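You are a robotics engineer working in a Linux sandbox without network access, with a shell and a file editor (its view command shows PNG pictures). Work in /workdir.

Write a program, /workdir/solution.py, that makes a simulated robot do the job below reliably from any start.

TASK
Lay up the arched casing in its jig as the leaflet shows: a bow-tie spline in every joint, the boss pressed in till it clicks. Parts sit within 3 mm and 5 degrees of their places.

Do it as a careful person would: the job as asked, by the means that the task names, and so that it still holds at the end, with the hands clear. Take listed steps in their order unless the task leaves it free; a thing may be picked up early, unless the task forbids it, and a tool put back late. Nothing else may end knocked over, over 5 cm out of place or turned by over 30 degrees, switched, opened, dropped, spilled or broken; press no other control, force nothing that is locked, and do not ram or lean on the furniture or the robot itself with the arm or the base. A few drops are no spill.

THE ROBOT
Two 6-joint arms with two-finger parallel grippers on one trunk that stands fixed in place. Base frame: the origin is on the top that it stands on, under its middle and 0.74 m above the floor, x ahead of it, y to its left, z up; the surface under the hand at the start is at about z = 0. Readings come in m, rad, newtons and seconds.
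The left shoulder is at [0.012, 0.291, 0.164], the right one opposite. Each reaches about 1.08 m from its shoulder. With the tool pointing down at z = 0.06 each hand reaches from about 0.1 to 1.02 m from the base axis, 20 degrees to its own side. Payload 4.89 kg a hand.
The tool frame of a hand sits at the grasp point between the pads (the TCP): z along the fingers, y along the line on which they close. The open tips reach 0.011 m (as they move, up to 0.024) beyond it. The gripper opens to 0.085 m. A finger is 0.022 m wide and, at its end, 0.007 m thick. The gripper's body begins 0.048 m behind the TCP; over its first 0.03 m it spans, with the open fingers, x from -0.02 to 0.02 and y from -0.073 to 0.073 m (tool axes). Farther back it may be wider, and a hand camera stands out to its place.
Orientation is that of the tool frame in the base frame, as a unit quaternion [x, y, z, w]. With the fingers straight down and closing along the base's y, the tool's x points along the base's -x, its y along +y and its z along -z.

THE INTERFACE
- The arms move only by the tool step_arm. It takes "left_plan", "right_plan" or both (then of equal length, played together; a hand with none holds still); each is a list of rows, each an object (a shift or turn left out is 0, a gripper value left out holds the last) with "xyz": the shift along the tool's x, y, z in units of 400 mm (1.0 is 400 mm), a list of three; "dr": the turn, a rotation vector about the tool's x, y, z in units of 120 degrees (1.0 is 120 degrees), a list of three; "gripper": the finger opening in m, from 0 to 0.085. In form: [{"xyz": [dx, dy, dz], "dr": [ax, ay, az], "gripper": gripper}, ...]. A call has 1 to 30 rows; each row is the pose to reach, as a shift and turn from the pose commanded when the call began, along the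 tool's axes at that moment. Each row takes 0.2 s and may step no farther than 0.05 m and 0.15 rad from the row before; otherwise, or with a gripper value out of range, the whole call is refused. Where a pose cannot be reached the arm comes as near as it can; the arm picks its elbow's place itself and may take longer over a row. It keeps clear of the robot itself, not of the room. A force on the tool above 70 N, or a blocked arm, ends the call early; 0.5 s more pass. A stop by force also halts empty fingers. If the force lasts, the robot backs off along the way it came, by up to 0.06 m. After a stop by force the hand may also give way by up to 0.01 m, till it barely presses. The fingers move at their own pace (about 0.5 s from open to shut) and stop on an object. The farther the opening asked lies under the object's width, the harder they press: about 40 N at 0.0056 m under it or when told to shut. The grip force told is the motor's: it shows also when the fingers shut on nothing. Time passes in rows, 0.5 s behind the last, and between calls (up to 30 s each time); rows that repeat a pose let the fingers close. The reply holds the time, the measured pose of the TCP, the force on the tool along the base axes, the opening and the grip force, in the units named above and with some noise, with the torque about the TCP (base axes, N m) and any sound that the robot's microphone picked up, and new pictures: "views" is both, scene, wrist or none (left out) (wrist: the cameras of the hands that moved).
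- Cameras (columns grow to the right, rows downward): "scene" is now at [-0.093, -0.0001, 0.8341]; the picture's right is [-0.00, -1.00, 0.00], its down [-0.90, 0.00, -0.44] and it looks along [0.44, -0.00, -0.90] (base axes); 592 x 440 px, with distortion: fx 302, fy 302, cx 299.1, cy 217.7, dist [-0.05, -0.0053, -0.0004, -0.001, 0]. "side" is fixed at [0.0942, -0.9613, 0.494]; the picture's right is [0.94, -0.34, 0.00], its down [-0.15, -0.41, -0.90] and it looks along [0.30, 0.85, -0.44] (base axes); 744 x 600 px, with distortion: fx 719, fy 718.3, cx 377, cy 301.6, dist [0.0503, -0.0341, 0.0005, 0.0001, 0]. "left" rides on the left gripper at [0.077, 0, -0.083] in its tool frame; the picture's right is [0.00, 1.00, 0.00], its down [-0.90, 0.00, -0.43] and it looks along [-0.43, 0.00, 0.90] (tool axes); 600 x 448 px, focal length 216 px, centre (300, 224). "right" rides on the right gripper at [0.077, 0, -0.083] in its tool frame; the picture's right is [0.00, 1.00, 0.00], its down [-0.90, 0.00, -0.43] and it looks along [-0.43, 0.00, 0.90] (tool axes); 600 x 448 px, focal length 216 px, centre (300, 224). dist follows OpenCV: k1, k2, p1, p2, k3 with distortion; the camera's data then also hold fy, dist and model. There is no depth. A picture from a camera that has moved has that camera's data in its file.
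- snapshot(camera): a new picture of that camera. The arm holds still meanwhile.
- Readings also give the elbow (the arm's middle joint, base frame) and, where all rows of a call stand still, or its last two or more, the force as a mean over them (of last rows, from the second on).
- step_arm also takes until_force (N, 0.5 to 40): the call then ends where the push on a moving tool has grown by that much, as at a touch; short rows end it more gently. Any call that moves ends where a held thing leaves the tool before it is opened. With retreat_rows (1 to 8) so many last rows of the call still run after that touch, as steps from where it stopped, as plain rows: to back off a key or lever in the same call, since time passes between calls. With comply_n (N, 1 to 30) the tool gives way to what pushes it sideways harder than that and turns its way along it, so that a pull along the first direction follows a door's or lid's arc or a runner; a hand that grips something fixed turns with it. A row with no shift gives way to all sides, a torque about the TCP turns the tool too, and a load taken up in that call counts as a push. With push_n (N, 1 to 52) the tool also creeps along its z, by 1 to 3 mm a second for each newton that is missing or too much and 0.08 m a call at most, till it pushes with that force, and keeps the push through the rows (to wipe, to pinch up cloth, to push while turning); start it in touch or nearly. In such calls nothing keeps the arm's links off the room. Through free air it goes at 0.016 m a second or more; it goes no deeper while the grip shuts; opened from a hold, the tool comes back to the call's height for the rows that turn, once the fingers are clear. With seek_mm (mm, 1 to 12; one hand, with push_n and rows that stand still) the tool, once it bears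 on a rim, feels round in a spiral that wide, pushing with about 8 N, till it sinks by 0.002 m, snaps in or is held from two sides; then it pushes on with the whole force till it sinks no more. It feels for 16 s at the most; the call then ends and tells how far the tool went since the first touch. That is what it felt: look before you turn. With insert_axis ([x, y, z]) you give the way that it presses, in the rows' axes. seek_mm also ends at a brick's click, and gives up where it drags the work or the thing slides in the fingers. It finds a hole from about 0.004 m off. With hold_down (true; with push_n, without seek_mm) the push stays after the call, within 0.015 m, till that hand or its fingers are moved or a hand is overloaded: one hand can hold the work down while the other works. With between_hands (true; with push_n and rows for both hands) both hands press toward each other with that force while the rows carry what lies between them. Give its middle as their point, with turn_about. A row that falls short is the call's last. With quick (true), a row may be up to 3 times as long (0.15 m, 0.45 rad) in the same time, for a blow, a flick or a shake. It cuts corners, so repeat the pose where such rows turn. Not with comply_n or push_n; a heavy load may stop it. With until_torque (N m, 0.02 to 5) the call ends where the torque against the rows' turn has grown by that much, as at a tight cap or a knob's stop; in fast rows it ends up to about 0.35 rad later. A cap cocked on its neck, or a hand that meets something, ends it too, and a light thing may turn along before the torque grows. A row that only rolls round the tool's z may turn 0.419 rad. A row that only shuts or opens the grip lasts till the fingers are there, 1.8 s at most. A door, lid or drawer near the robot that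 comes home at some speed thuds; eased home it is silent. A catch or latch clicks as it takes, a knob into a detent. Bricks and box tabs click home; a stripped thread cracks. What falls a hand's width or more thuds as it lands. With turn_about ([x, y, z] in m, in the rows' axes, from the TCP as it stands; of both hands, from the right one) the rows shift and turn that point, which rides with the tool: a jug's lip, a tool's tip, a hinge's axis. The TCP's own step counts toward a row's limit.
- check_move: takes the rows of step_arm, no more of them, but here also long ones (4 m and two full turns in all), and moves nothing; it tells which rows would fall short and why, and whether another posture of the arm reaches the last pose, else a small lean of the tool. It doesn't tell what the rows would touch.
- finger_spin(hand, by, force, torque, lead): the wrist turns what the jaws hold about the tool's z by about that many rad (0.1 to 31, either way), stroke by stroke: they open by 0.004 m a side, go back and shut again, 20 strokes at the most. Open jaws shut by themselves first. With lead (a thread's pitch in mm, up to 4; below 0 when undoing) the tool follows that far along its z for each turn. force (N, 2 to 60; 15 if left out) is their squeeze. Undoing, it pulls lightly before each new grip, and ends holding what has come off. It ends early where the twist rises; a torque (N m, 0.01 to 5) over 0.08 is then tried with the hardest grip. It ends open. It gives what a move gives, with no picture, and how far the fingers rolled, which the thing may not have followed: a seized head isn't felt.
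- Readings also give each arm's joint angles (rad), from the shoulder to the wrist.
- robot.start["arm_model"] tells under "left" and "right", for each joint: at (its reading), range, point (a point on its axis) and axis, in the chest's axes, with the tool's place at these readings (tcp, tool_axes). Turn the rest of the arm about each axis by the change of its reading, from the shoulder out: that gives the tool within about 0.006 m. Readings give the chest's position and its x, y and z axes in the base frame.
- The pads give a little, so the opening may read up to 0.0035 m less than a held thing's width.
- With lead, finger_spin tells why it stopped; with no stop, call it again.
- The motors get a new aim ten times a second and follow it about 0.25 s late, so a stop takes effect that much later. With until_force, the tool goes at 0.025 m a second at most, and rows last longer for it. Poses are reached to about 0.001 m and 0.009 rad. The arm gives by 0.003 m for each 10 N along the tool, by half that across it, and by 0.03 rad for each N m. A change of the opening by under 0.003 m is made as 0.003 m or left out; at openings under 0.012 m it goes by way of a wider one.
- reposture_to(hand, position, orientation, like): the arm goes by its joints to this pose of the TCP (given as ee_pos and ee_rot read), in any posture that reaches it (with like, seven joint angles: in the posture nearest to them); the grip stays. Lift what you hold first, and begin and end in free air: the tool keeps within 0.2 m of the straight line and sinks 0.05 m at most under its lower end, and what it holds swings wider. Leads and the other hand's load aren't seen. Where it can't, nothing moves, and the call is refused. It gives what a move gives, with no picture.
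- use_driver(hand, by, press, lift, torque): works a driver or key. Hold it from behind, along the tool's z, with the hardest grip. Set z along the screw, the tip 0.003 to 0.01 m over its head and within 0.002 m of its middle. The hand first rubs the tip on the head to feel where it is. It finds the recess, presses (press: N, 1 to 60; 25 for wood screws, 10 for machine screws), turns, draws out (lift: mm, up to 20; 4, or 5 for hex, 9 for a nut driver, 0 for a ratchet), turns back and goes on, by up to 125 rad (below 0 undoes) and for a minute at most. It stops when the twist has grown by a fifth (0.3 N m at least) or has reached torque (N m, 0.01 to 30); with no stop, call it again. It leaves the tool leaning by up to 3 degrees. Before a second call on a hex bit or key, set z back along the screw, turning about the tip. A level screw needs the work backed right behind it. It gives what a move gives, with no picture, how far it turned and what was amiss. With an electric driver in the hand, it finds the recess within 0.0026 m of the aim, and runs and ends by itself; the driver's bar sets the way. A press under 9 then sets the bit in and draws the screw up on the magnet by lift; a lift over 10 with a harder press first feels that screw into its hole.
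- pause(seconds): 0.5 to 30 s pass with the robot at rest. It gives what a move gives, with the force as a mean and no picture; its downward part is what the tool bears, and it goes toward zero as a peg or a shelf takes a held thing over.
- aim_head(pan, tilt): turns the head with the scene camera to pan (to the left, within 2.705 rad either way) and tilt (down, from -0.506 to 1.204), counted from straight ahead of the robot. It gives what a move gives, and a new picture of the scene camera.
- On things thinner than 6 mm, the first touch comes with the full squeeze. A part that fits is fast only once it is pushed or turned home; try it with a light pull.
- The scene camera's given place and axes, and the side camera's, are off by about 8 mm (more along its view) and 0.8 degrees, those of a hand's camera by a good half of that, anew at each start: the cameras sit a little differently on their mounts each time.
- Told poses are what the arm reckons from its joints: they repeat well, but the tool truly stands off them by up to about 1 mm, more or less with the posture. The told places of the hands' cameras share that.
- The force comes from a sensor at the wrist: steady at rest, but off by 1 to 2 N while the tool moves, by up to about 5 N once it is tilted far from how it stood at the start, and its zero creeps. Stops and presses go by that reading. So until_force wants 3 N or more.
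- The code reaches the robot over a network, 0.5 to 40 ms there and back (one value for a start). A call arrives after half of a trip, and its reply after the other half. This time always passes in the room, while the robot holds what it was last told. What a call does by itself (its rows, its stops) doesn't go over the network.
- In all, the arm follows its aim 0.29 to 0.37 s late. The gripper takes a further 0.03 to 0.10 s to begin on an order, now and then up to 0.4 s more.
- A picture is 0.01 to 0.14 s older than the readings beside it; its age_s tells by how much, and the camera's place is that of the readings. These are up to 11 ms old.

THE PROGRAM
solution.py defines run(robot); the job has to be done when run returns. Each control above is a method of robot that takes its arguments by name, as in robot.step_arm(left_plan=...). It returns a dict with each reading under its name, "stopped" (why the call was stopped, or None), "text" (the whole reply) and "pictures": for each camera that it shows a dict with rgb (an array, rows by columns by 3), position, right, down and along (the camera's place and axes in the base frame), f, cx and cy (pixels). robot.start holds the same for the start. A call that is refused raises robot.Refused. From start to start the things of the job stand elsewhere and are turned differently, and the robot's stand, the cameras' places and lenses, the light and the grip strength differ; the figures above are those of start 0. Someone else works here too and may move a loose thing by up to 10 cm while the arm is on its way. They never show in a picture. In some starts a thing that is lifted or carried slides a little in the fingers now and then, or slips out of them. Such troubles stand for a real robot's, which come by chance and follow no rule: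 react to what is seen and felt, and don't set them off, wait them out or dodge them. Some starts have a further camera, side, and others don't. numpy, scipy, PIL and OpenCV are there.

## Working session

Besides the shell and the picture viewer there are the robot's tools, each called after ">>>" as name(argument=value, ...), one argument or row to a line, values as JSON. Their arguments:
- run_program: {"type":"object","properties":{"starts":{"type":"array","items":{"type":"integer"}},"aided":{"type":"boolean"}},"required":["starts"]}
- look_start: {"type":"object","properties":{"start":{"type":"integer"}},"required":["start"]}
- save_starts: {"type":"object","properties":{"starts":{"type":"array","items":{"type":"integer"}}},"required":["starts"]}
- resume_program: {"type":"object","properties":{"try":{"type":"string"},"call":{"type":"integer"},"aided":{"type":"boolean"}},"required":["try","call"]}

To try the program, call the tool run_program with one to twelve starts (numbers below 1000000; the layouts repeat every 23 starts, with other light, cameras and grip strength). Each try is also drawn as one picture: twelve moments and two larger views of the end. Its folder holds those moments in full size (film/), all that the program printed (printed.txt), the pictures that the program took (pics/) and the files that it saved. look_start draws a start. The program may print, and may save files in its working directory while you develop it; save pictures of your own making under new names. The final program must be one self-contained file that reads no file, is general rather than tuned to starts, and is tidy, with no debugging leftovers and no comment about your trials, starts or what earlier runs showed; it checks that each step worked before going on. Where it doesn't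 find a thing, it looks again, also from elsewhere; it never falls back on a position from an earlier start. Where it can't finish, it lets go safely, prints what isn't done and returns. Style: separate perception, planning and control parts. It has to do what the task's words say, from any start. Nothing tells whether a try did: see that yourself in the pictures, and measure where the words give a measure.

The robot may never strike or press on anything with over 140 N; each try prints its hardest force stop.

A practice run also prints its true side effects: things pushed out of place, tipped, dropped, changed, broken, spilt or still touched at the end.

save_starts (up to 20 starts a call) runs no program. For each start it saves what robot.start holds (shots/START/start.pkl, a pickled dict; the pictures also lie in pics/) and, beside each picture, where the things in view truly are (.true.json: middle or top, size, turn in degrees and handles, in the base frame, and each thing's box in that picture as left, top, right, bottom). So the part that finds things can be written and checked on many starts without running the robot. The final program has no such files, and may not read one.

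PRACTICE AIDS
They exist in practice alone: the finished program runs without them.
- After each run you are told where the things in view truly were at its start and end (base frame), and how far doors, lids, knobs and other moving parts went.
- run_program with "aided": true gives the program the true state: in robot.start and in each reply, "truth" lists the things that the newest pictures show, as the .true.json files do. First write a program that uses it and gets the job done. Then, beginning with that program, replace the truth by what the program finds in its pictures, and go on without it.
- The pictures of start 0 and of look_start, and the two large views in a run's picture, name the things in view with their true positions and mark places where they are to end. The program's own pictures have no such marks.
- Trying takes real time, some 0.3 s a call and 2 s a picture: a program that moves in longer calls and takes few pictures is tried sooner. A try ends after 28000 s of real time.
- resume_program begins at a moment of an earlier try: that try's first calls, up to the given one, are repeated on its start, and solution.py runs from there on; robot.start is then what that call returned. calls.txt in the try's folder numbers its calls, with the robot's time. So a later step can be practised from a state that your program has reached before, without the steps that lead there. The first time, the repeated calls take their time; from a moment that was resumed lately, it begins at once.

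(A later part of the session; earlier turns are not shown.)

```bash
cd /workdir; cat src/50_plan.py
```

```text
# ======================================================================================================
# Planning: free space, paths, viewpoints, and ways to pick a part up and put it down
# ======================================================================================================

PARKED = np.array([-2.85, 0.36, 0.32, 0.0, np.pi / 2, 0.0])
ROBOT_MARGIN = 0.04
STANDOFF = 0.06
RELEASE = 0.003
FASTEST = 0.049
LONGEST_DRAG = 0.13
TILTS = np.array([0, 10, -10, 20, -20, 30, -30, 38, -38, 45, -45, 52, -52, 60, -60]) * DEG
OWN_PAIRS = np.array([(a, b) for a in range(4, 12) for b in range(3)] + [(8, 3), (9, 3)]).T
MAST_LINK, MAST_RADIUS = np.array([[-0.08, 0, 0.1], [-0.13, 0, 0.85]]), 0.04


def segment_distance(a, b):
    """Least distances between line segments, given as arrays that end in (2 ends, 3 coordinates)."""
    u, v, w = a[..., 1, :] - a[..., 0, :], b[..., 1, :] - b[..., 0, :], a[..., 0, :] - b[..., 0, :]
    uu, uv, vv, uw, vw = ((p * q).sum(-1) for p, q in ((u, u), (u, v), (v, v), (u, w), (v, w)))
    s = np.clip((uv * vw - vv * uw) / np.maximum(uu * vv - uv ** 2, 1e-12), 0, 1)
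    t = np.clip((uv * s + vw) / np.maximum(vv, 1e-12), 0, 1)
    s = np.clip((uv * t - uw) / np.maximum(uu, 1e-12), 0, 1)
    return norm(w + s[..., None] * u - t[..., None] * v, axis=-1)


def surface_points(corners, spacing):
    """Points spread over the faces of an eight-cornered block."""
    ticks = [np.linspace(0, 1, int(side / spacing) + 2) for side in np.ptp(corners, 0)]
    shares = np.array(list(itertools.product(*ticks)))
    shares = shares[((shares == 0) | (shares == 1)).any(1)]
    return np.abs(shares[:, None] - box((1, 1, 1), (0, 0, 0))).prod(2) @ corners


@functools.lru_cache(maxsize=None)
def gripper_points(gap, spacing):
    """Points on the gripper: close-set on the fingers, sparser and with a margin on the rest."""
    blocks = gripper_blocks(gap)
    return np.vstack([surface_points(corners, spacing) for corners in blocks[:2]]
                     + [surface_points(box(corners.min(0) - 0.003, corners.max(0) + 0.003), 3 * spacing)
                        for corners in blocks[2:]])


class HeightMap:
    """How high things stand over each cell of the table and its surroundings."""
    CORNER, EXTENT = np.array([-0.6, -1.1]), np.array([1.7, 2.2])

    def __init__(self, cell, heights=None):
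        self.cell = cell
        self.heights = np.zeros((self.EXTENT / cell).astype(int)[::-1], np.float32) if heights is None else heights

    def add(self, corners, margin=0.0):
        """Enter a convex block, grown by a margin."""
        outline = (corners[:, None, :2] + arc(margin, 0, 2 * np.pi, 8)).reshape(-1, 2)
        cells = (outline - self.CORNER) / self.cell
        left, top = np.maximum(cells.min(0).astype(int) - 1, 0)
        right, bottom = np.maximum(cells.max(0).astype(int) + 2, 0)
        region = self.heights[top:bottom, left:right]
        if region.size:
            patch = np.zeros_like(region)
            fill(patch, cells - (left, top), float(corners[:, 2].max() + margin))
            np.maximum(region, patch, out=region)

    def widened(self, margin, least):
        """A coarser map that keeps a margin from everything, and a least height."""
        factor = round(0.005 / self.cell)
        heights = cv2.dilate(self.heights, np.ones((factor, factor), np.uint8))[::factor, ::factor]
        disc = cv2.getStructuringElement(cv2.MORPH_ELLIPSE, (2 * round(margin / 0.005) + 1,) * 2)
        return HeightMap(0.005, np.maximum(cv2.dilate(heights, disc) + 0.7 * margin, least))

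    def clears(self, points):
        """For each batch of points, whether all of them are above the map."""
        cells = np.nan_to_num((points[..., :2] - self.CORNER) / self.cell + 0.5).astype(int)
        cells = np.clip(cells, 0, np.array(self.heights.shape[::-1]) - 1)
        return (points[..., 2] > self.heights[cells[..., 1], cells[..., 0]] + 0.001).all(-1)


def sampled(hand, stops):
    """Postures through the stops, two to a row of the controller; None if some are out of reach."""
    postures = [stops[0][None]]
    for a, b in zip(stops, stops[1:]):
        arm = Arm(hand, np.linspace(a, b, 13))
        if not arm.reachable[1:].all():
            return None
        steps = inv(arm.tools[:-1]) @ arm.tools[1:]
        turns = np.arccos(np.clip((np.trace(steps, axis1=1, axis2=2) - 2) / 2, -1, 1))
        rows = np.ceil(12 * max(norm(steps[:, :3, 3], axis=1).max() / 0.045, turns.max() / 0.135,
                                np.abs(np.diff(arm.joints, axis=0)).max() / 0.2, 1e-3))
        postures.append(np.linspace(a, b, 2 * int(rows) + 1)[1:])
    return np.vstack(postures)


class Space:
    """Where one arm may go while the other is parked.

    target: a part that the fingers may come close to; away: a part to leave out because it is carried.
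    Its maps: tight for the fingers at work, wide for the hand on its way, for_links for the arm.
    """

    def __init__(self, world, hand, target=None, away=None):
        self.hand = hand
        self.other = Arm(HANDS[hand == "right"], PARKED)
        self.tight = HeightMap(0.001)
        self.tight.heights += 0.12
        open_ground = world.table + 0.08 * unit(world.table - world.table.mean(0))
        fill(self.tight.heights, (open_ground - HeightMap.CORNER) / 0.001, 0.0)
        # Furniture may overhang the table behind the leaflet, so the arms keep out of there.
        self.tight.add(box((world.leaflet.corners[:, 0].max() + 0.05, -1.1, 0), (1.1, 1.1, 0.6)))
        for thing in world.things(away):
            margin = 0.003 if thing in world.loose and thing is not target else 0.001 * (thing is world.jig)
            for corners in thing.blocks:
                self.tight.add(corners, margin)
        for corners in world.strays:
            self.tight.add(corners)
        for corners in MAST_FOOT + [block(arm_foot(h)[:2] + arc(0.076, 0, 2 * np.pi, 16), 0, 0.06) for h in HANDS]:
            self.tight.add(corners, 0.005)
        depth, height = LEAFLET.corners[1, 1:]
        for low, high in itertools.pairwise(np.linspace(0, 1, 21) ** 2):
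            step = box((LEAFLET.low[0], low * depth, 0), (*LEAFLET.high[:2], high * height))
            self.tight.add(apply(world.leaflet.pose, step), 0.003 + 0.01 * low)
        self.wide, self.for_links = self.tight.widened(0.02, 0.036), self.tight.widened(0.065, 0.05)

    def robot_room(self, arm):
        """By how much each posture keeps more than the controller's margin from the robot itself."""
        a, b = OWN_PAIRS
        own = segment_distance(arm.links[:, a], arm.links[:, b]) - Arm.RADII[a] - Arm.RADII[b]
        fixed, radii = np.vstack([self.other.links[0, :4], MAST_LINK[None]]), np.r_[Arm.RADII[:4], MAST_RADIUS]
        foreign = segment_distance(arm.links[:, 2:, None], fixed) - Arm.RADII[2:, None] - radii
        return np.minimum(own.min(1), foreign.min((1, 2))) - ROBOT_MARGIN

    def room(self, postures, gap, roomy=False, load=None):
        """The room to the robot itself at each posture; -1 if out of reach or too near something else."""
        arm = Arm(self.hand, postures, gap)
        room = np.where(arm.reachable, self.robot_room(arm), -1)
        links = arm.links[:, 2:7, :1] + np.linspace(0.25, 1, 6)[:, None] * np.diff(arm.links[:, 2:7], axis=2)
        room[~self.for_links.clears(links.reshape(len(room), -1, 3) - 0.035 * UP)] = -1
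        points = gripper_points(round(gap, 4), 0.012 if roomy else 0.004)
        points = points if load is None else np.vstack([points, load])
        left = np.flatnonzero(room > -0.02)
        room[left[~(self.wide if roomy else self.tight).clears(apply(arm.tools[left], points))]] = -1
        return room

    def room_along(self, tools, gap):
        """The least room on the straight ways out from some tool poses."""
        room, ways = np.ones(len(tools)), way_out(tools)
        for share in (0, 1, 0.15, 0.35, 0.65):
            left = np.flatnonzero(room > -0.02)
            if len(left):
                postures = posture_for(self.hand, moved(tools[left], share * STANDOFF * ways[left]))
                room[left] = np.minimum(room[left], self.room(postures, gap))
        return room

    def path(self, start, end, gap, load=None):
        """Tool poses that lead from one posture to another, by the simplest free way; None if there is none."""
        ends = Arm(self.hand, [start, end], gap)
        allowed = min(0.0, self.robot_room(ends).min() - 0.003)
        marker = 0.1 * ALONG_X[None]
        for stops in self._detours(start, end):
            postures = sampled(self.hand, [start, *stops, end])
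            if postures is None:
                continue
            tools = Arm(self.hand, postures).tools
            # Close to either end the hand may be among the things; in between it keeps well away from them.
            near = (norm(apply(tools, marker) - apply(ends.tools, marker)[:, 0], axis=2) < 0.07).any(1)
            if near.all() or (self.room(postures[~near], gap, True, load) > 0.004).all():
                if (self.room(postures[near][1:], gap, False, load) > allowed).all():
                    return list(tools[2::2])
        return None

    @staticmethod
    def _detours(start, end):
        """Lists of postures to pass between two others: none, then over the top, then scattered ones."""
        def lifted(posture, height, reach=None):
            return np.r_[posture[0], reach or posture[1], max(posture[2], height), posture[3:]]

        yield []
        for height in (0.11, 0.15, 0.22, 0.3, 0.4):
            over_start, over_end = lifted(start, height), lifted(end, height)
            yield [over_start, over_end]
            for reach in (0.36, 0.5):
                drawn_in = [lifted(start, height, reach), lifted(end, height, reach)]
                yield drawn_in
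                yield [over_start, *drawn_in, over_end]
        random = np.random.default_rng(0)
        for spread in np.linspace(0.3, 1.2, 120):
            scale = spread * np.array([0.3, 0.1, 0.1, 0.4, 0.4, 0.3])
            yield [posture + scale * (random.normal(size=6) + [0, 0, 1.2, 0, 0, 0]) for posture in (start, end)]


def aimed(target, yaw, tilt, distance):
    """The tool pose whose camera sees a point from a distance, above the fingers in its picture."""
    tool = flat(yaw=yaw) @ rigid(turn=(0, np.pi + tilt, 0))
    sight = tool[:3, :3] @ [-np.sin(0.2), 0, np.cos(0.2)]
    return moved(tool, target - distance * sight - tool[:3, :3] @ CAMERA_IN_TOOL[:3, 3])


def viewpoints(space, targets, distances, tilts):
    """The free postures, and their tool poses, from which the hand's camera sees one of the targets."""
    tools = np.array([aimed(target, yaw, tilt, distance) for target in targets for distance in distances
                      for tilt in tilts for yaw in np.arange(12) * np.pi / 6])
    postures = posture_for(space.hand, tools)
    free = space.room(postures, WIDEST, True) > 0.01
    return postures[free], tools[free]


def calibration_postures(space, jig):
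    """Postures that show the jig from two distances, with the hand turned as many ways as it can be."""
    chosen = []
    targets = apply(jig.pose, np.array([[x, 0.06, JIG_TOP] for x in (-0.08, 0, 0.08)]))
    for k, roll in enumerate((-2.6, -1.3, 0.0, 1.3, 2.6)):
        postures, tools = viewpoints(space, targets, [(0.19, 0.29)[k % 2]], [0, -0.3])
        if len(postures):
            off_centre = norm(apply(tools, CAMERA_IN_TOOL[None, :3, 3])[:, 0, :2] - jig.middle[:2], axis=1)
            chosen.append(postures[np.argmin(np.abs(postures[:, 5] - roll) + 5 * off_centre)])
    return chosen


def search_views(space, world):
    """Postures for the next look for missing parts, best first, each with its worth and the spots it shows."""
    weights = world.doubt / world.doubt.sum()
    random = np.random.default_rng(len(world.loose))
    targets = world.spots[random.choice(len(weights), 14, p=weights)]
    samples = world.spots[random.choice(len(weights), 250, p=weights)]
    postures, tools = viewpoints(space, targets, [0.3], [0, 0.5, -0.5])

    def shown(posture, tool, spots):
        camera = tool @ CAMERA_IN_TOOL
        right, down, along = apply(inv(camera), spots).T
        rays = np.stack([spots, np.broadcast_to(camera[:3, 3], spots.shape)], 1)
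        links = np.vstack([Arm(space.hand, posture).links[0, :3], space.other.links[0, :3]])
        framed = (np.abs(right) < 1.15 * along) & (np.abs(down + 0.35 * along) < 0.45 * along)
        return framed & in_good_sight(camera[:3, 3], spots) & (segment_distance(rays[:, None], links) > 0.1).all(1)

    worth = np.array([shown(posture, tool, samples).mean() for posture, tool in zip(postures, tools)])
    return [(worth[k], postures[k], shown(postures[k], tools[k], world.spots)) for k in np.argsort(-worth)[:5]]


def way_out(tools):
    """The direction in which the tool leaves a part: between straight up and back along itself, along its pads."""
    closing = tools[..., :3, 1]
    return unit(UP - closing[..., 2:] * closing - tools[..., :3, 2])


def squeeze_cost(room):
    """How awkward it is that the arm has so little room to the robot itself."""
    return 400 * np.maximum(0.0, 0.008 - room)


def holds(part, end, floor, most_lean):
    """The ways to take a part so that the fingertips clear the ground now, and a floor once it has an end pose.

    Yields each grip with the tool's poses in the part's frame and their leans from the vertical.
    """
    lowest = part.corners[:, 2].min()
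    for grip, clearance in itertools.product(part.shape.grips, (0.009, 0.003) if part.propped else (0.003,)):
        closing = grip.closing
        slopes = np.abs([pose[2, :3] @ closing for pose in (part.pose, end)])
        if slopes.max() > 0.65:
            continue
        grounds = [lowest + clearance, floor] + slopes * (grip.width / 2 + 0.007)
        down = unit(closing * (part.pose[2, :3] @ closing) - part.pose[2, :3])
        tools, leans = [], []
        for y, tilt in itertools.product((closing, -closing), TILTS):
            z = np.cos(tilt) * down + np.sin(tilt) * np.cross(y, down)
            x = np.cross(y, z)
            sink = [-pose[2, :3] @ z for pose in (part.pose, end)]
            if min(sink) < np.cos(most_lean):
                continue
            depth = min((pose[2] @ np.r_[grip.centre, 1] - PAD_HALF_WIDTH * abs(pose[2, :3] @ x) - height) / rate
                        for pose, height, rate in zip((part.pose, end), grounds, sink))
            if depth > -0.0045:
                tools.append(np.vstack([np.c_[x, y, z, grip.centre + (min(depth, 0.01) - tip_reach(grip.width)) * z],
                                        [0, 0, 0, 1]]))
                leans.append(np.arccos(min(*sink, 1)))
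        if tools:
            yield grip, np.array(tools), np.array(leans)


def presses(space, point, leans):
    """The tool poses, with their costs and cheapest first, that put the shut fingertips on a point from above."""
    yaws, leans = np.array(list(itertools.product(np.arange(12) * np.pi / 6, leans))).T
    tools = np.array([flat(*point, yaw) @ rigid(turn=(0, np.pi + lean, 0))
                      @ flat(PAD_HALF_WIDTH * np.sign(lean), 0, -tip_reach(0)) for yaw, lean in zip(yaws, leans)])
    room = space.room_along(moved(tools, 0.003 * UP), 0)
    costs = 6 * np.abs(leans) + squeeze_cost(room)
    return [(costs[k], tools[k]) for k in np.argsort(costs) if room[k] > 0]


def free_spots(world, part):
    """Bare places on the table with room round them for a part and the fingers, with their costs, handiest first."""
    spots = world.spots[world.bare]
    to_things = [footprint_distance(thing, spots) for thing in world.things(part) + [world.leaflet]]
    to_strays = [norm(spots - corners.mean(0) * [1, 1, 0], axis=1) - 0.03 for corners in world.strays]
    to_mast = norm(spots, axis=1) - 0.14
    to_edge = [cv2.pointPolygonTest(world.table, tuple(spot[:2]), True) for spot in spots]
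    room = np.min([*to_things, *to_strays, to_mast, to_edge], 0) - part.shape.radius
    reach = np.min([norm(spots - arm_foot(hand), axis=1) for hand in HANDS], 0)
    way = norm(spots - part.middle * [1, 1, 0], axis=1)
    cost = 8 * way + 60 * np.maximum(0, 0.05 - room) + 20 * np.maximum(0, 0.33 - reach)
    usable = np.flatnonzero((room >= 0.015) & (reach >= 0.19) & (way >= 0.03))
    order = usable[np.argsort(cost[usable])]
    return spots[order], cost[order]


def spread_out(spots, costs, spacing, most):
    """The first few spots, with their costs, that keep a spacing from each other."""
    chosen = []
    while len(spots) and len(chosen) < most:
        chosen.append((spots[0], costs[0]))
        apart = norm(spots - spots[0], axis=1) > spacing
        spots, costs = spots[apart], costs[apart]
    return chosen


# A way to move a part: the tool's pose in the part's frame, where the part goes, and the fingers' openings
# on it and before that. The kind is "seat" (into its slot), "shift" (to a free spot) or "drag" (fingers shut).
Carry = namedtuple("Carry", "cost kind hand hold goal width opening")


class Moves:
    """The ways in which one hand can move one part, each list cheapest first."""

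    def __init__(self, world, hand, part):
        self.world, self.hand, self.part = world, hand, part
        self.without = Space(world, hand, away=part)
        self.beside = self.without if part.propped else Space(world, hand, target=part)

    def to_slot(self, slot):
        """The ways straight into a slot: with the fingertips low on the part, or higher where that is too tight."""
        if not self.part.upright:
            return []
        place = self.world.place_of(slot)
        goal = moved(place, slot.shape.proud * UP)
        goals = [(goal @ flat(yaw=turn), 0) for turn in slot.shape.turns]
        low, high = (place[2, 3] + slot.shape.sunk + above for above in (0.0025, 0.0055))
        return (self._ending_at(self._picks("seat", goal, low, 40 * DEG), goals)
                or [carry._replace(cost=carry.cost + 8)
                    for carry in self._ending_at(self._picks("seat", goal, high, 40 * DEG), goals)])

    def to_table(self, held=None):
        """The ways to a free spot, where the part ends no more tilted than it is; held: the carry under way, if any."""
        part, found = self.part, []
        heading = np.arctan2(part.pose[1, 0], part.pose[0, 0])
        spots = spread_out(*free_spots(self.world, part), 0.05, 14)
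        for rest in part.shape.rests + part.shape.topples:
            if spots and tilt_of(rest) < tilt_of(part.pose) + 40 * DEG:
                goals = [(flat(*spot, heading + turn) @ rest, cost + 0.3 * abs(turn) + 15 * tilt_of(rest))
                         for spot, cost in spots for turn in np.arange(-5, 7) * np.pi / 6]
                found += self._ending_at([held] if held else self._picks("shift", rest, 0.003, 62 * DEG)[:8], goals)
        return sorted(found, key=lambda carry: carry.cost)

    def by_dragging(self):
        """The ways to slide the part to a free spot, for when the fingers cannot get round it."""
        part = self.part
        if part.propped or not part.upright:
            return []
        spots, costs = free_spots(self.world, part)
        shifts = spots - part.middle * [1, 1, 0]
        shares = np.linspace(0.1, 1, 10)[:, None]
        swept = part.corners + 0.002 * UP + shares[..., None] * shifts[:, None, None]
        free = (norm(shifts, axis=1) < LONGEST_DRAG) & self.without.tight.clears(swept).all(1)
        found = []
        for cost, tool in presses(self.beside, part.crown, np.arange(-4, 5) * 0.2)[:12]:
            hold = inv(part.pose) @ moved(tool, 0.003 * UP)
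            for shift, spot_cost in spread_out(shifts[free], costs[free], 0.03, 6):
                tools = moved(np.tile(tool, (11, 1, 1)), np.vstack([[0], shares]) * shift - 0.001 * UP)
                if min(self.without.room(posture_for(self.hand, tools), 0).min(),
                       self.without.room_along(tools[-1:], 0)[0]) > 0:
                    found.append(Carry(cost + spot_cost + 2, "drag", self.hand, hold, moved(part.pose, shift), 0, 0))
        return sorted(found, key=lambda carry: carry.cost)

    def has_room(self, carry):
        """Whether the fingers can come in round the part, and then shut on it, without touching anything else."""
        return self._pick_room((self.part.pose @ carry.hold)[None], carry.width, carry.opening)[0] > -0.002

    def _pick_room(self, tools, width, opening):
        room = self.beside.room_along(tools, opening)
        if (room > -0.002).any():
            room = np.minimum(room, self.without.room(posture_for(self.hand, tools), width))
        return room

    def _picks(self, kind, end, floor, most_lean):
        """The holds that the arm can reach, as carries without a goal yet."""
        found = []
        for grip, tools, leans in holds(self.part, end, floor, most_lean):
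            for spare, penalty in ((0.013, 0), (0.006, 1)):
                opening = min(grip.width + spare, WIDEST)
                room = self._pick_room(self.part.pose @ tools, grip.width, opening)
                costs = grip.cost + penalty + 6 * leans + squeeze_cost(room)
                found += [Carry(costs[k], kind, self.hand, tools[k], None, grip.width, opening)
                          for k in np.flatnonzero(room > 0)]
                tools, leans = tools[room <= 0], leans[room <= 0]
        return sorted(found, key=lambda carry: carry.cost)

    def _ending_at(self, picks, goals):
        """The carries that take these holds to these goals, which come with their costs."""
        found = []
        for carry in picks:
            tools = np.array([goal for goal, _ in goals]) @ carry.hold
            room = self.without.room_along(tools, carry.width + RELEASE)
            stretch = np.maximum(0, norm(tools[:, :3, 3] - arm_foot(self.hand), axis=1) - 0.7)
            costs = carry.cost + squeeze_cost(room) + 10 * stretch
            found += [carry._replace(cost=costs[k] + goals[k][1], goal=goals[k][0]) for k in np.flatnonzero(room > 0)]
        return sorted(found, key=lambda carry: carry.cost)


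def alike(a, b):
    return norm(a[:3, 3] - b[:3, 3]) < 0.006 and norm(turn_between(a, b)) < 4 * DEG


def settled_hold(before, planned):
    """The hold after the fingers have shut: they centre and square the part, but do not move it along the pads."""
    slip = inv(planned) @ before
    return planned @ rigid(slip[:3, 3] * [1, 0, 1], turn_between(np.eye(4), slip) * [0, 1, 0])
```

```bash
cd /workdir; cat src/40_world.py
```

```text
CLOSE_VIEW = 0.25


def in_good_sight(eye, points):
    """Whether points on the table are near enough, and seen steeply enough, to tell parts apart."""
    rays = eye - points
    return (norm(rays, axis=-1) < 0.5) & (unit(rays)[..., 2] > 0.55)


def footprint_distance(thing, points):
    """How far points are from a thing's bounding box, seen from above."""
    local = apply(inv(thing.pose), points * [1, 1, 0] + thing.middle * UP)
    return norm(local - np.clip(local, thing.shape.low, thing.shape.high), axis=1)


def unlikeliness(part):
    """By how much a pose has to fit better than the upright one; a plain underside fits too easily."""
    plain_side_up = part.shape is not BOSS and tilt_of(part.pose) > 135 * DEG
    return 0.08 * (not part.upright) + 0.12 * plain_side_up


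class World:
    """What is known of the table: the jig, the leaflet, the parts, and where parts may still hide.

    loose: the parts that are not seated; strays: wood that was seen but not recognised; upset: the shapes
    of which a part may have fallen over; spots: points on the table, with the doubt that a part lies there;
    earlier: the last few views from the hands.
    """

    def __init__(self, table, jig, leaflet):
        self.table, self.jig, self.leaflet = table, jig, leaflet
        self.slots, self.loose, self.strays, self.upset = make_slots(), [], [], set()
        self.blue, self.earlier = {}, []
        spots = plane_grid(table.min(0), table.max(0), 0.01, 0.0).reshape(-1, 3)
        self.spots = spots[[cv2.pointPolygonTest(table, tuple(spot[:2]), True) > 0.02 for spot in spots]]
        self.doubt = np.ones(len(self.spots))
        self.bare = np.zeros(len(self.spots), bool)

    def place_of(self, slot):
        return self.jig.pose @ slot.pose

    def placed(self):
        return [slot.part for slot in self.slots if slot.part]

    def things(self, without=None):
        return [thing for thing in [self.jig] + self.placed() + self.loose if thing is not without]

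    def lacking(self):
        """The shapes of which fewer are known than the job needs."""
        return [shape for shape in PART_SHAPES if sum(part.shape is shape for part in self.loose)
                < sum(slot.shape is shape and not slot.part for slot in self.slots)]

    def rests_of(self, shape):
        """The ways in which a part of this shape may be lying."""
        return shape.rests if shape in self.upset else shape.rests[:1]

    def same_part(self, part):
        """A part as it is known now, turned like its earlier record; None unless seen there from close by."""
        for other in self.loose:
            if other.shape is part.shape and other.seen_from < CLOSE_VIEW and norm(other.middle - part.middle) < 0.012:
                other.pose = min((other.pose @ twin for twin in part.shape.twins),
                                 key=lambda pose: norm(turn_between(pose, part.pose)))
                if norm(turn_between(other.pose, part.pose)) < 20 * DEG:
                    return other
        return None

    # ---- parts on the table --------------------------------------------------------------------------

    def signed_map(self, view, camera):
        """Per pixel: +1 for wood on the table, -1 for the bare table, 0 where the bare table cannot show."""
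        blue = view.table_warmth()
        if blue is not None:
            self.blue.setdefault(camera, []).append(blue)
        if camera not in self.blue:
            return np.zeros_like(view.warmth)
        fixtures = [corners for thing in [self.jig, self.leaflet] + self.placed() for corners in thing.blocks]
        hidden = view.covered | (view.outline([at_height(self.table, 0)]) == 0) | grown(view.outline(fixtures), 2)
        signed = np.clip((view.warmth - np.median(self.blue[camera]) - 0.25) / 0.1, -1, 1)
        return (signed * ~hidden).astype(np.float32)

    def unexplained(self, view, signed, slack):
        """A signed map with the known loose parts, and some pixels round them, taken out."""
        known = view.outline([corners for part in self.loose for corners in part.blocks])
        return signed * ~grown(known, slack)

    def read_overview(self, view):
        """Renew from a head picture where unknown parts may lie."""
        signed = self.unexplained(view, self.signed_map(view, "scene"), 6)
        wood, blue = (cv2.blur((sign * signed > 0.3).astype(np.float32), (7, 7)) for sign in (1, -1))
        pixels = view.project(self.spots)
        self.bare = view.sample(blue, pixels, 0) > 0.97
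        self.doubt = np.where(view.sample(wood, pixels, 0) > 0.1, 10, np.where(self.bare, 0.02, 1.0))
        for thing in self.things() + [self.leaflet]:
            self.doubt[footprint_distance(thing, self.spots) < 0.005] = 0

    def read_close_view(self, view, hand):
        """Follow the known parts in a hand's picture, and add those that are new."""
        signed = self.signed_map(view, hand)
        for part in list(self.loose):
            self._follow(view, signed, part)
        self.strays = []
        waiting = blobs_of(self.unexplained(view, signed, 3) > 0.3, 40)
        while waiting:
            blob = waiting.pop(0)
            patch = view.on_plane(np.argwhere(blob)[:, ::-1], 0.012)
            extent = np.ptp(patch, axis=0).max()
            if not 0.012 < extent < 0.3 or not in_good_sight(view.eye, patch.mean(0)):
                continue
            part = self._identify(view, signed, blob, [shape for shape in PART_SHAPES if shape.radius < extent])
            if part:
                self.loose = [other for other in self.loose if norm(other.middle - part.middle) > 0.018] + [part]
                waiting += blobs_of(blob & (self.unexplained(view, signed, 3) > 0.3), 60)
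            elif np.median(view.warmth[blob]) > np.median(self.blue[hand]) + 0.52:
                self.strays.append(block(cv2.convexHull(patch[:, :2].astype(np.float32))[:, 0], 0, HEAD_TOP))
        seen = view.sample(signed, view.project(self.spots), 0) * in_good_sight(view.eye, self.spots)
        self.bare = (self.bare | (seen < -0.5)) & (seen < 0.5)
        self.doubt[seen < -0.5] *= 0.01
        self.doubt[seen > 0] *= 0.5
        for part in self.loose:
            self.doubt[footprint_distance(part, self.spots) < 0.01] = 0
        self.earlier = self.earlier[-2:] + [view]

    def _follow(self, view, signed, part):
        """Measure a known part anew if this picture allows it, and forget it if it is no longer there."""
        judged, ground, _ = silhouette_check(view, signed, part)
        distance = norm(part.middle - view.eye)
        in_sight = in_good_sight(view.eye, part.middle)
        against_table = in_sight and judged > 0.6 and not part.propped
        uncovered = view.sample(view.covered, view.project(part.corners), True).mean() < 0.2
        if against_table and distance < max(1.2 * part.seen_from, CLOSE_VIEW):
            self.loose.remove(part)
            alike = [shape for shape in PART_SHAPES if 0.6 < shape.radius / part.shape.radius < 1.6]
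            found = self._identify(view, signed, view.outline(part.blocks) > 0, alike, part)
            if found or (judged < 0.85 and ground < 0.15):
                self.loose.append(found or part)
        elif judged > 0.3 and ground > (0.45 if against_table else 0.8):
            self.loose.remove(part)
        elif in_sight and distance < CLOSE_VIEW and uncovered:
            spread = FREE_SPREAD if part.propped else level_spread(0.002, 0.06)
            pose, support = fit_thing([view], part, self.things(part), spread, 0.004)
            if support > 0.5:
                part.pose, part.seen_from = pose, distance
            elif part.propped and support < 0.35:
                self.loose.remove(part)

    def _identify(self, view, signed, blob, shapes, expected=None):
        """The part on the table that best explains a blob, if any does."""
        signed = self.unexplained(view, signed, 1)
        guesses = [(score, shape, pose) for shape in shapes for rest in self.rests_of(shape)
                   for score, pose in silhouette_guesses(view, signed, blob, shape, rest, shape.radius / 25)[:4]]
        least = max([0.5] + [score - 0.15 for score, _, _ in guesses])
        parts = [Thing(shape, pose) for score, shape, pose in guesses if score > least]
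        found = []
        for part in parts + ([Thing(expected.shape, expected.pose)] if expected else []):
            part.pose, support = fit_thing([view], part, self.things(), level_spread(0.004, 0.12), 0.005)
            part.seen_from = norm(part.middle - view.eye)
            judged, ground, clutter = silhouette_check(view, signed, part)
            mark = support - 2 * ground - 0.5 * clutter - unlikeliness(part)
            plain = judged > 0.5 if expected else judged > 0.65 and clutter < 0.15 + 3 * part.shape.radius
            if mark > 0.45 and plain and blob[view.outline(part.blocks) > 0].any():
                found.append((mark, part))
        if any(part.shape in self.upset for _, part in found):
            found = [(mark + sum(self._borne_out(each, part) for each in self.earlier + [view]), part)
                     for mark, part in found]
        return max(found, key=lambda pair: pair[0])[1] if found else None

    def _borne_out(self, view, part):
        """How well a view agrees with a part's pose; in one view alone, fallen poses can look alike."""
        if not in_good_sight(view.eye, part.middle):
            return 0.0
        pose, support = fit_thing([view], part, self.things(), level_spread(0.001, 0.05), 0.003)
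        return support + edges_explained(view, Thing(part.shape, pose), self.things())

    # ---- parts in and on the jig ---------------------------------------------------------------------

    def reddish_map(self, view):
        """Per pixel: +1 for unknown reddish or dark wood, -1 for what it may lie on, 0 where it cannot show."""
        def pixels_of(things):
            return grown(view.outline([corners for thing in things for corners in thing.blocks]), 1)

        plate = pixels_of([self.jig]) & ~view.covered
        if plate.sum() < 2000:
            return np.zeros_like(view.warmth)
        red, warmth = (hue - np.median(hue[plate]) for hue in (view.colour @ np.float32([1, -2.1, 1]), view.warmth))
        signed = np.minimum((red - 0.12) / 0.04, (warmth + 0.4) / 0.08)
        placed, brightness = self.placed(), view.colour[..., 0]
        alike = [part for part in placed + self.loose if part.shape in (SPLINE, BOSS) or part not in placed]
        hidden = view.covered | (view.outline([at_height(self.table, 0)]) == 0) | pixels_of(alike + [self.leaflet])
        for part in placed:
            face = pixels_of([part]) & ~hidden
            if part.shape in (KEYSTONE, IMPOST) and face.any():
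                signed[face] = (np.percentile(brightness[face], 70) - brightness[face] - 0.25) / 0.08
        return np.clip(signed, -1, 1) * ~hidden

    def find_on_jig(self, views, shape, centre):
        """Look near a point, in pictures from different sides, for a part that lies on the jig or against it."""
        maps = [self.reddish_map(view) for view in views]
        floors = 0, JIG_TOP, JIG_FLOOR + THICK, JIG_FLOOR + HEAD_TOP
        guesses = [guess for view, signed in zip(views, maps) for floor in floors
                   for guess in self._guesses_on(floor, view, signed, shape, centre)]
        found = [self._fit_freely(views, maps, Thing(shape, pose))
                 for _, pose in sorted(guesses, key=lambda guess: -guess[0])[:60 if shape is SEGMENT else 24]]
        if not found:
            return
        # An edge fit reaches only a few degrees far, so the best few are shaken and fitted again.
        found, random = sorted(found, key=lambda pair: -pair[0])[:4], np.random.default_rng(0)
        for k in list(range(len(found))) * 20:
            part = found[k][1]
            shaken = about(part.middle, random.normal(0, 0.13, 3)) @ moved(part.pose, random.normal(0, 0.003, 3))
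            found[k] = max(found[k], self._fit_freely(views, maps, Thing(shape, shaken)), key=lambda pair: pair[0])
        mark, part = max(found, key=lambda pair: pair[0])
        if mark > 0.5:
            self.loose.append(self._right_way_round(views, maps, part))

    def _right_way_round(self, views, maps, part):
        """A part as it is, or turned over or round: its outline stays much alike, but not the edges within it."""
        def merit(mark, turned):
            return mark + np.mean([edges_explained(view, turned, self.things()) for view in views])

        poses = [part.pose @ about(part.shape.centre, np.pi * axis) for axis in (0 * UP, ALONG_X, ALONG_Y, UP)]
        fits = [self._fit_freely(views, maps, Thing(part.shape, pose)) for pose in poses]
        return max(fits, key=lambda fit: merit(*fit))[1]

    def _fit_freely(self, views, maps, part):
        """How well a part explains some pictures once it is fitted to them at any tilt, and the part."""
        for _ in range(2):
            part.pose, support = fit_thing(views, part, self.things(), FREE_SPREAD, 0.004)
        judged, ground, clutter = np.transpose([silhouette_check(*pair, part) for pair in zip(views, maps)])
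        doubt = 0.15 if part.shape is SEGMENT else (ground + 0.5 * clutter).mean() + (judged.min() < 0.2)
        return support - doubt - 0.45 * unlikeliness(part) - 0.4 * self._intrudes(part), part

    def _guesses_on(self, floor, view, signed, shape, centre):
        """Scored poses for a part that rests on one level: a segment by its edges, the others by their colour."""
        def plausible(points):
            return np.abs(self._levels_under(points) - floor).min() < 0.01

        if shape is SEGMENT:
            leans = [about(shape.centre, 0.25 * way) for way in (0 * UP, ALONG_X, -ALONG_X, ALONG_Y, -ALONG_Y)]
            return [(score, pose @ lean) for score, pose in outline_guesses(view, self.things(), centre, shape, floor)
                    if score > 0.2 and plausible(apply(pose, shape.corners)) for lean in leans]
        guesses = []
        for blob in blobs_of(signed > 0.3, 100)[:3]:
            patch = view.on_plane(np.argwhere(blob)[::5, ::-1], floor + shape.centre[2])
            if np.ptp(patch, axis=0).max() < 0.2 and in_good_sight(view.eye, patch.mean(0)) and plausible(patch):
                for rest in shape.rests + shape.leans:
                    guesses += silhouette_guesses(view, signed, blob, shape, rest, shape.radius / 20, floor)
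        return [(score, pose) for score, pose in guesses if score > 0.4]

    def _intrudes(self, part):
        """Whether a part would take up the room of the jig, or of another part."""
        core = part.middle + np.array([0, 0.35, 0.7])[:, None, None] * (part.corners - part.middle)
        return any(other.shape.contains(apply(inv(other.pose), core)).any() for other in self.things())

    def _levels_under(self, points):
        """The heights on which a part could rest at these points."""
        return np.max([(footprint_distance(thing, points) < 0.001) * thing.corners[:, 2].max()
                       for thing in [self.jig] + self.placed()], 0)

    def register(self, view, slot):
        """How far the jig appears moved in this view, judged near a slot by its edges and the parts in it."""
        move, support = fit_group([view], [self.jig] + self.placed(), self.loose, flat(*self.place_of(slot)[:3, 3]),
                                  [0.001, 0.001, 0.0005, 0.0015, 0.0015, 0.003], 0.002)
        return move if support > 0.3 else None

    def goal_for(self, view, slot, carried):
        """Where a part has to go as this view has it: its slot, shifted to suit the parts that it joins."""
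        move = self.register(view, slot)
        if move is None:
            return None
        place = move @ self.place_of(slot)
        others = [Thing(thing.shape, move @ thing.pose) for thing in self.things()] + [carried]
        shifts = []
        for mate in slot.mates:
            guess = Thing(mate.shape, move @ mate.part.pose)
            pose, support = fit_thing([view], guess, others, level_spread(0.0003, 0.004), 0.0015)
            if support > 0.3:
                mate.part.pose = inv(move) @ pose
            joint = blend(slot.pose, mate.pose, 0.7) if slot.shape is SEGMENT else slot.pose
            seen = inv(place) @ move @ mate.part.pose @ inv(mate.pose) @ joint
            shifts.append(seen[:3, 3] - (inv(slot.pose) @ joint)[:3, 3])
        shift = np.mean(shifts, 0) if shifts else np.zeros(3)
        return place @ (along_arch(shift[0]) if slot.shape is SEGMENT else flat(*shift[:2]))

    def inspect(self, view, slot, felt, proud=False):
        """The part near a slot as this view shows it, or None; and whether it sits there properly.

        felt: the pose at which the hand left it; proud: it was felt to stand too high, which one view can miss.
        """
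        move = self.register(view, slot)
        if move is None:
            return None, False
        others = [Thing(thing.shape, move @ thing.pose) for thing in self.things(slot.part)]
        place = self.place_of(slot)
        guesses = ([] if proud else [move @ place]) + [felt] + [move @ place @ off for off in misfits(slot.shape)]
        fits = [fit_thing([view], Thing(slot.shape, guess), others, [0.001, 0.001, 0.0005, 0.01, 0.01, 0.02], 0.003)
                for guess in guesses]
        lead = 0 if proud else 0.12 if slot.shape is SPLINE else 0.04
        pose, support = max(fits, key=lambda fit: fit[1] + lead * (fit is fits[0]))
        if support < 0.35:
            return None, False
        part = Thing(slot.shape, inv(move) @ pose, norm(pose[:3, 3] - view.eye))
        askew = turn_between(place, part.pose) * [1, 1, slot.shape is not BOSS]
        return part, not proud and norm(part.pose[:3, 3] - place[:3, 3]) < 0.002 and norm(askew) < 3 * DEG

    def shows_seated(self, view, slot):
        """Whether a view shows, from close by, that a slot's part is still in its place."""
        return norm(slot.part.middle - view.eye) < CLOSE_VIEW and self.inspect(view, slot, slot.part.pose)[1]
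```

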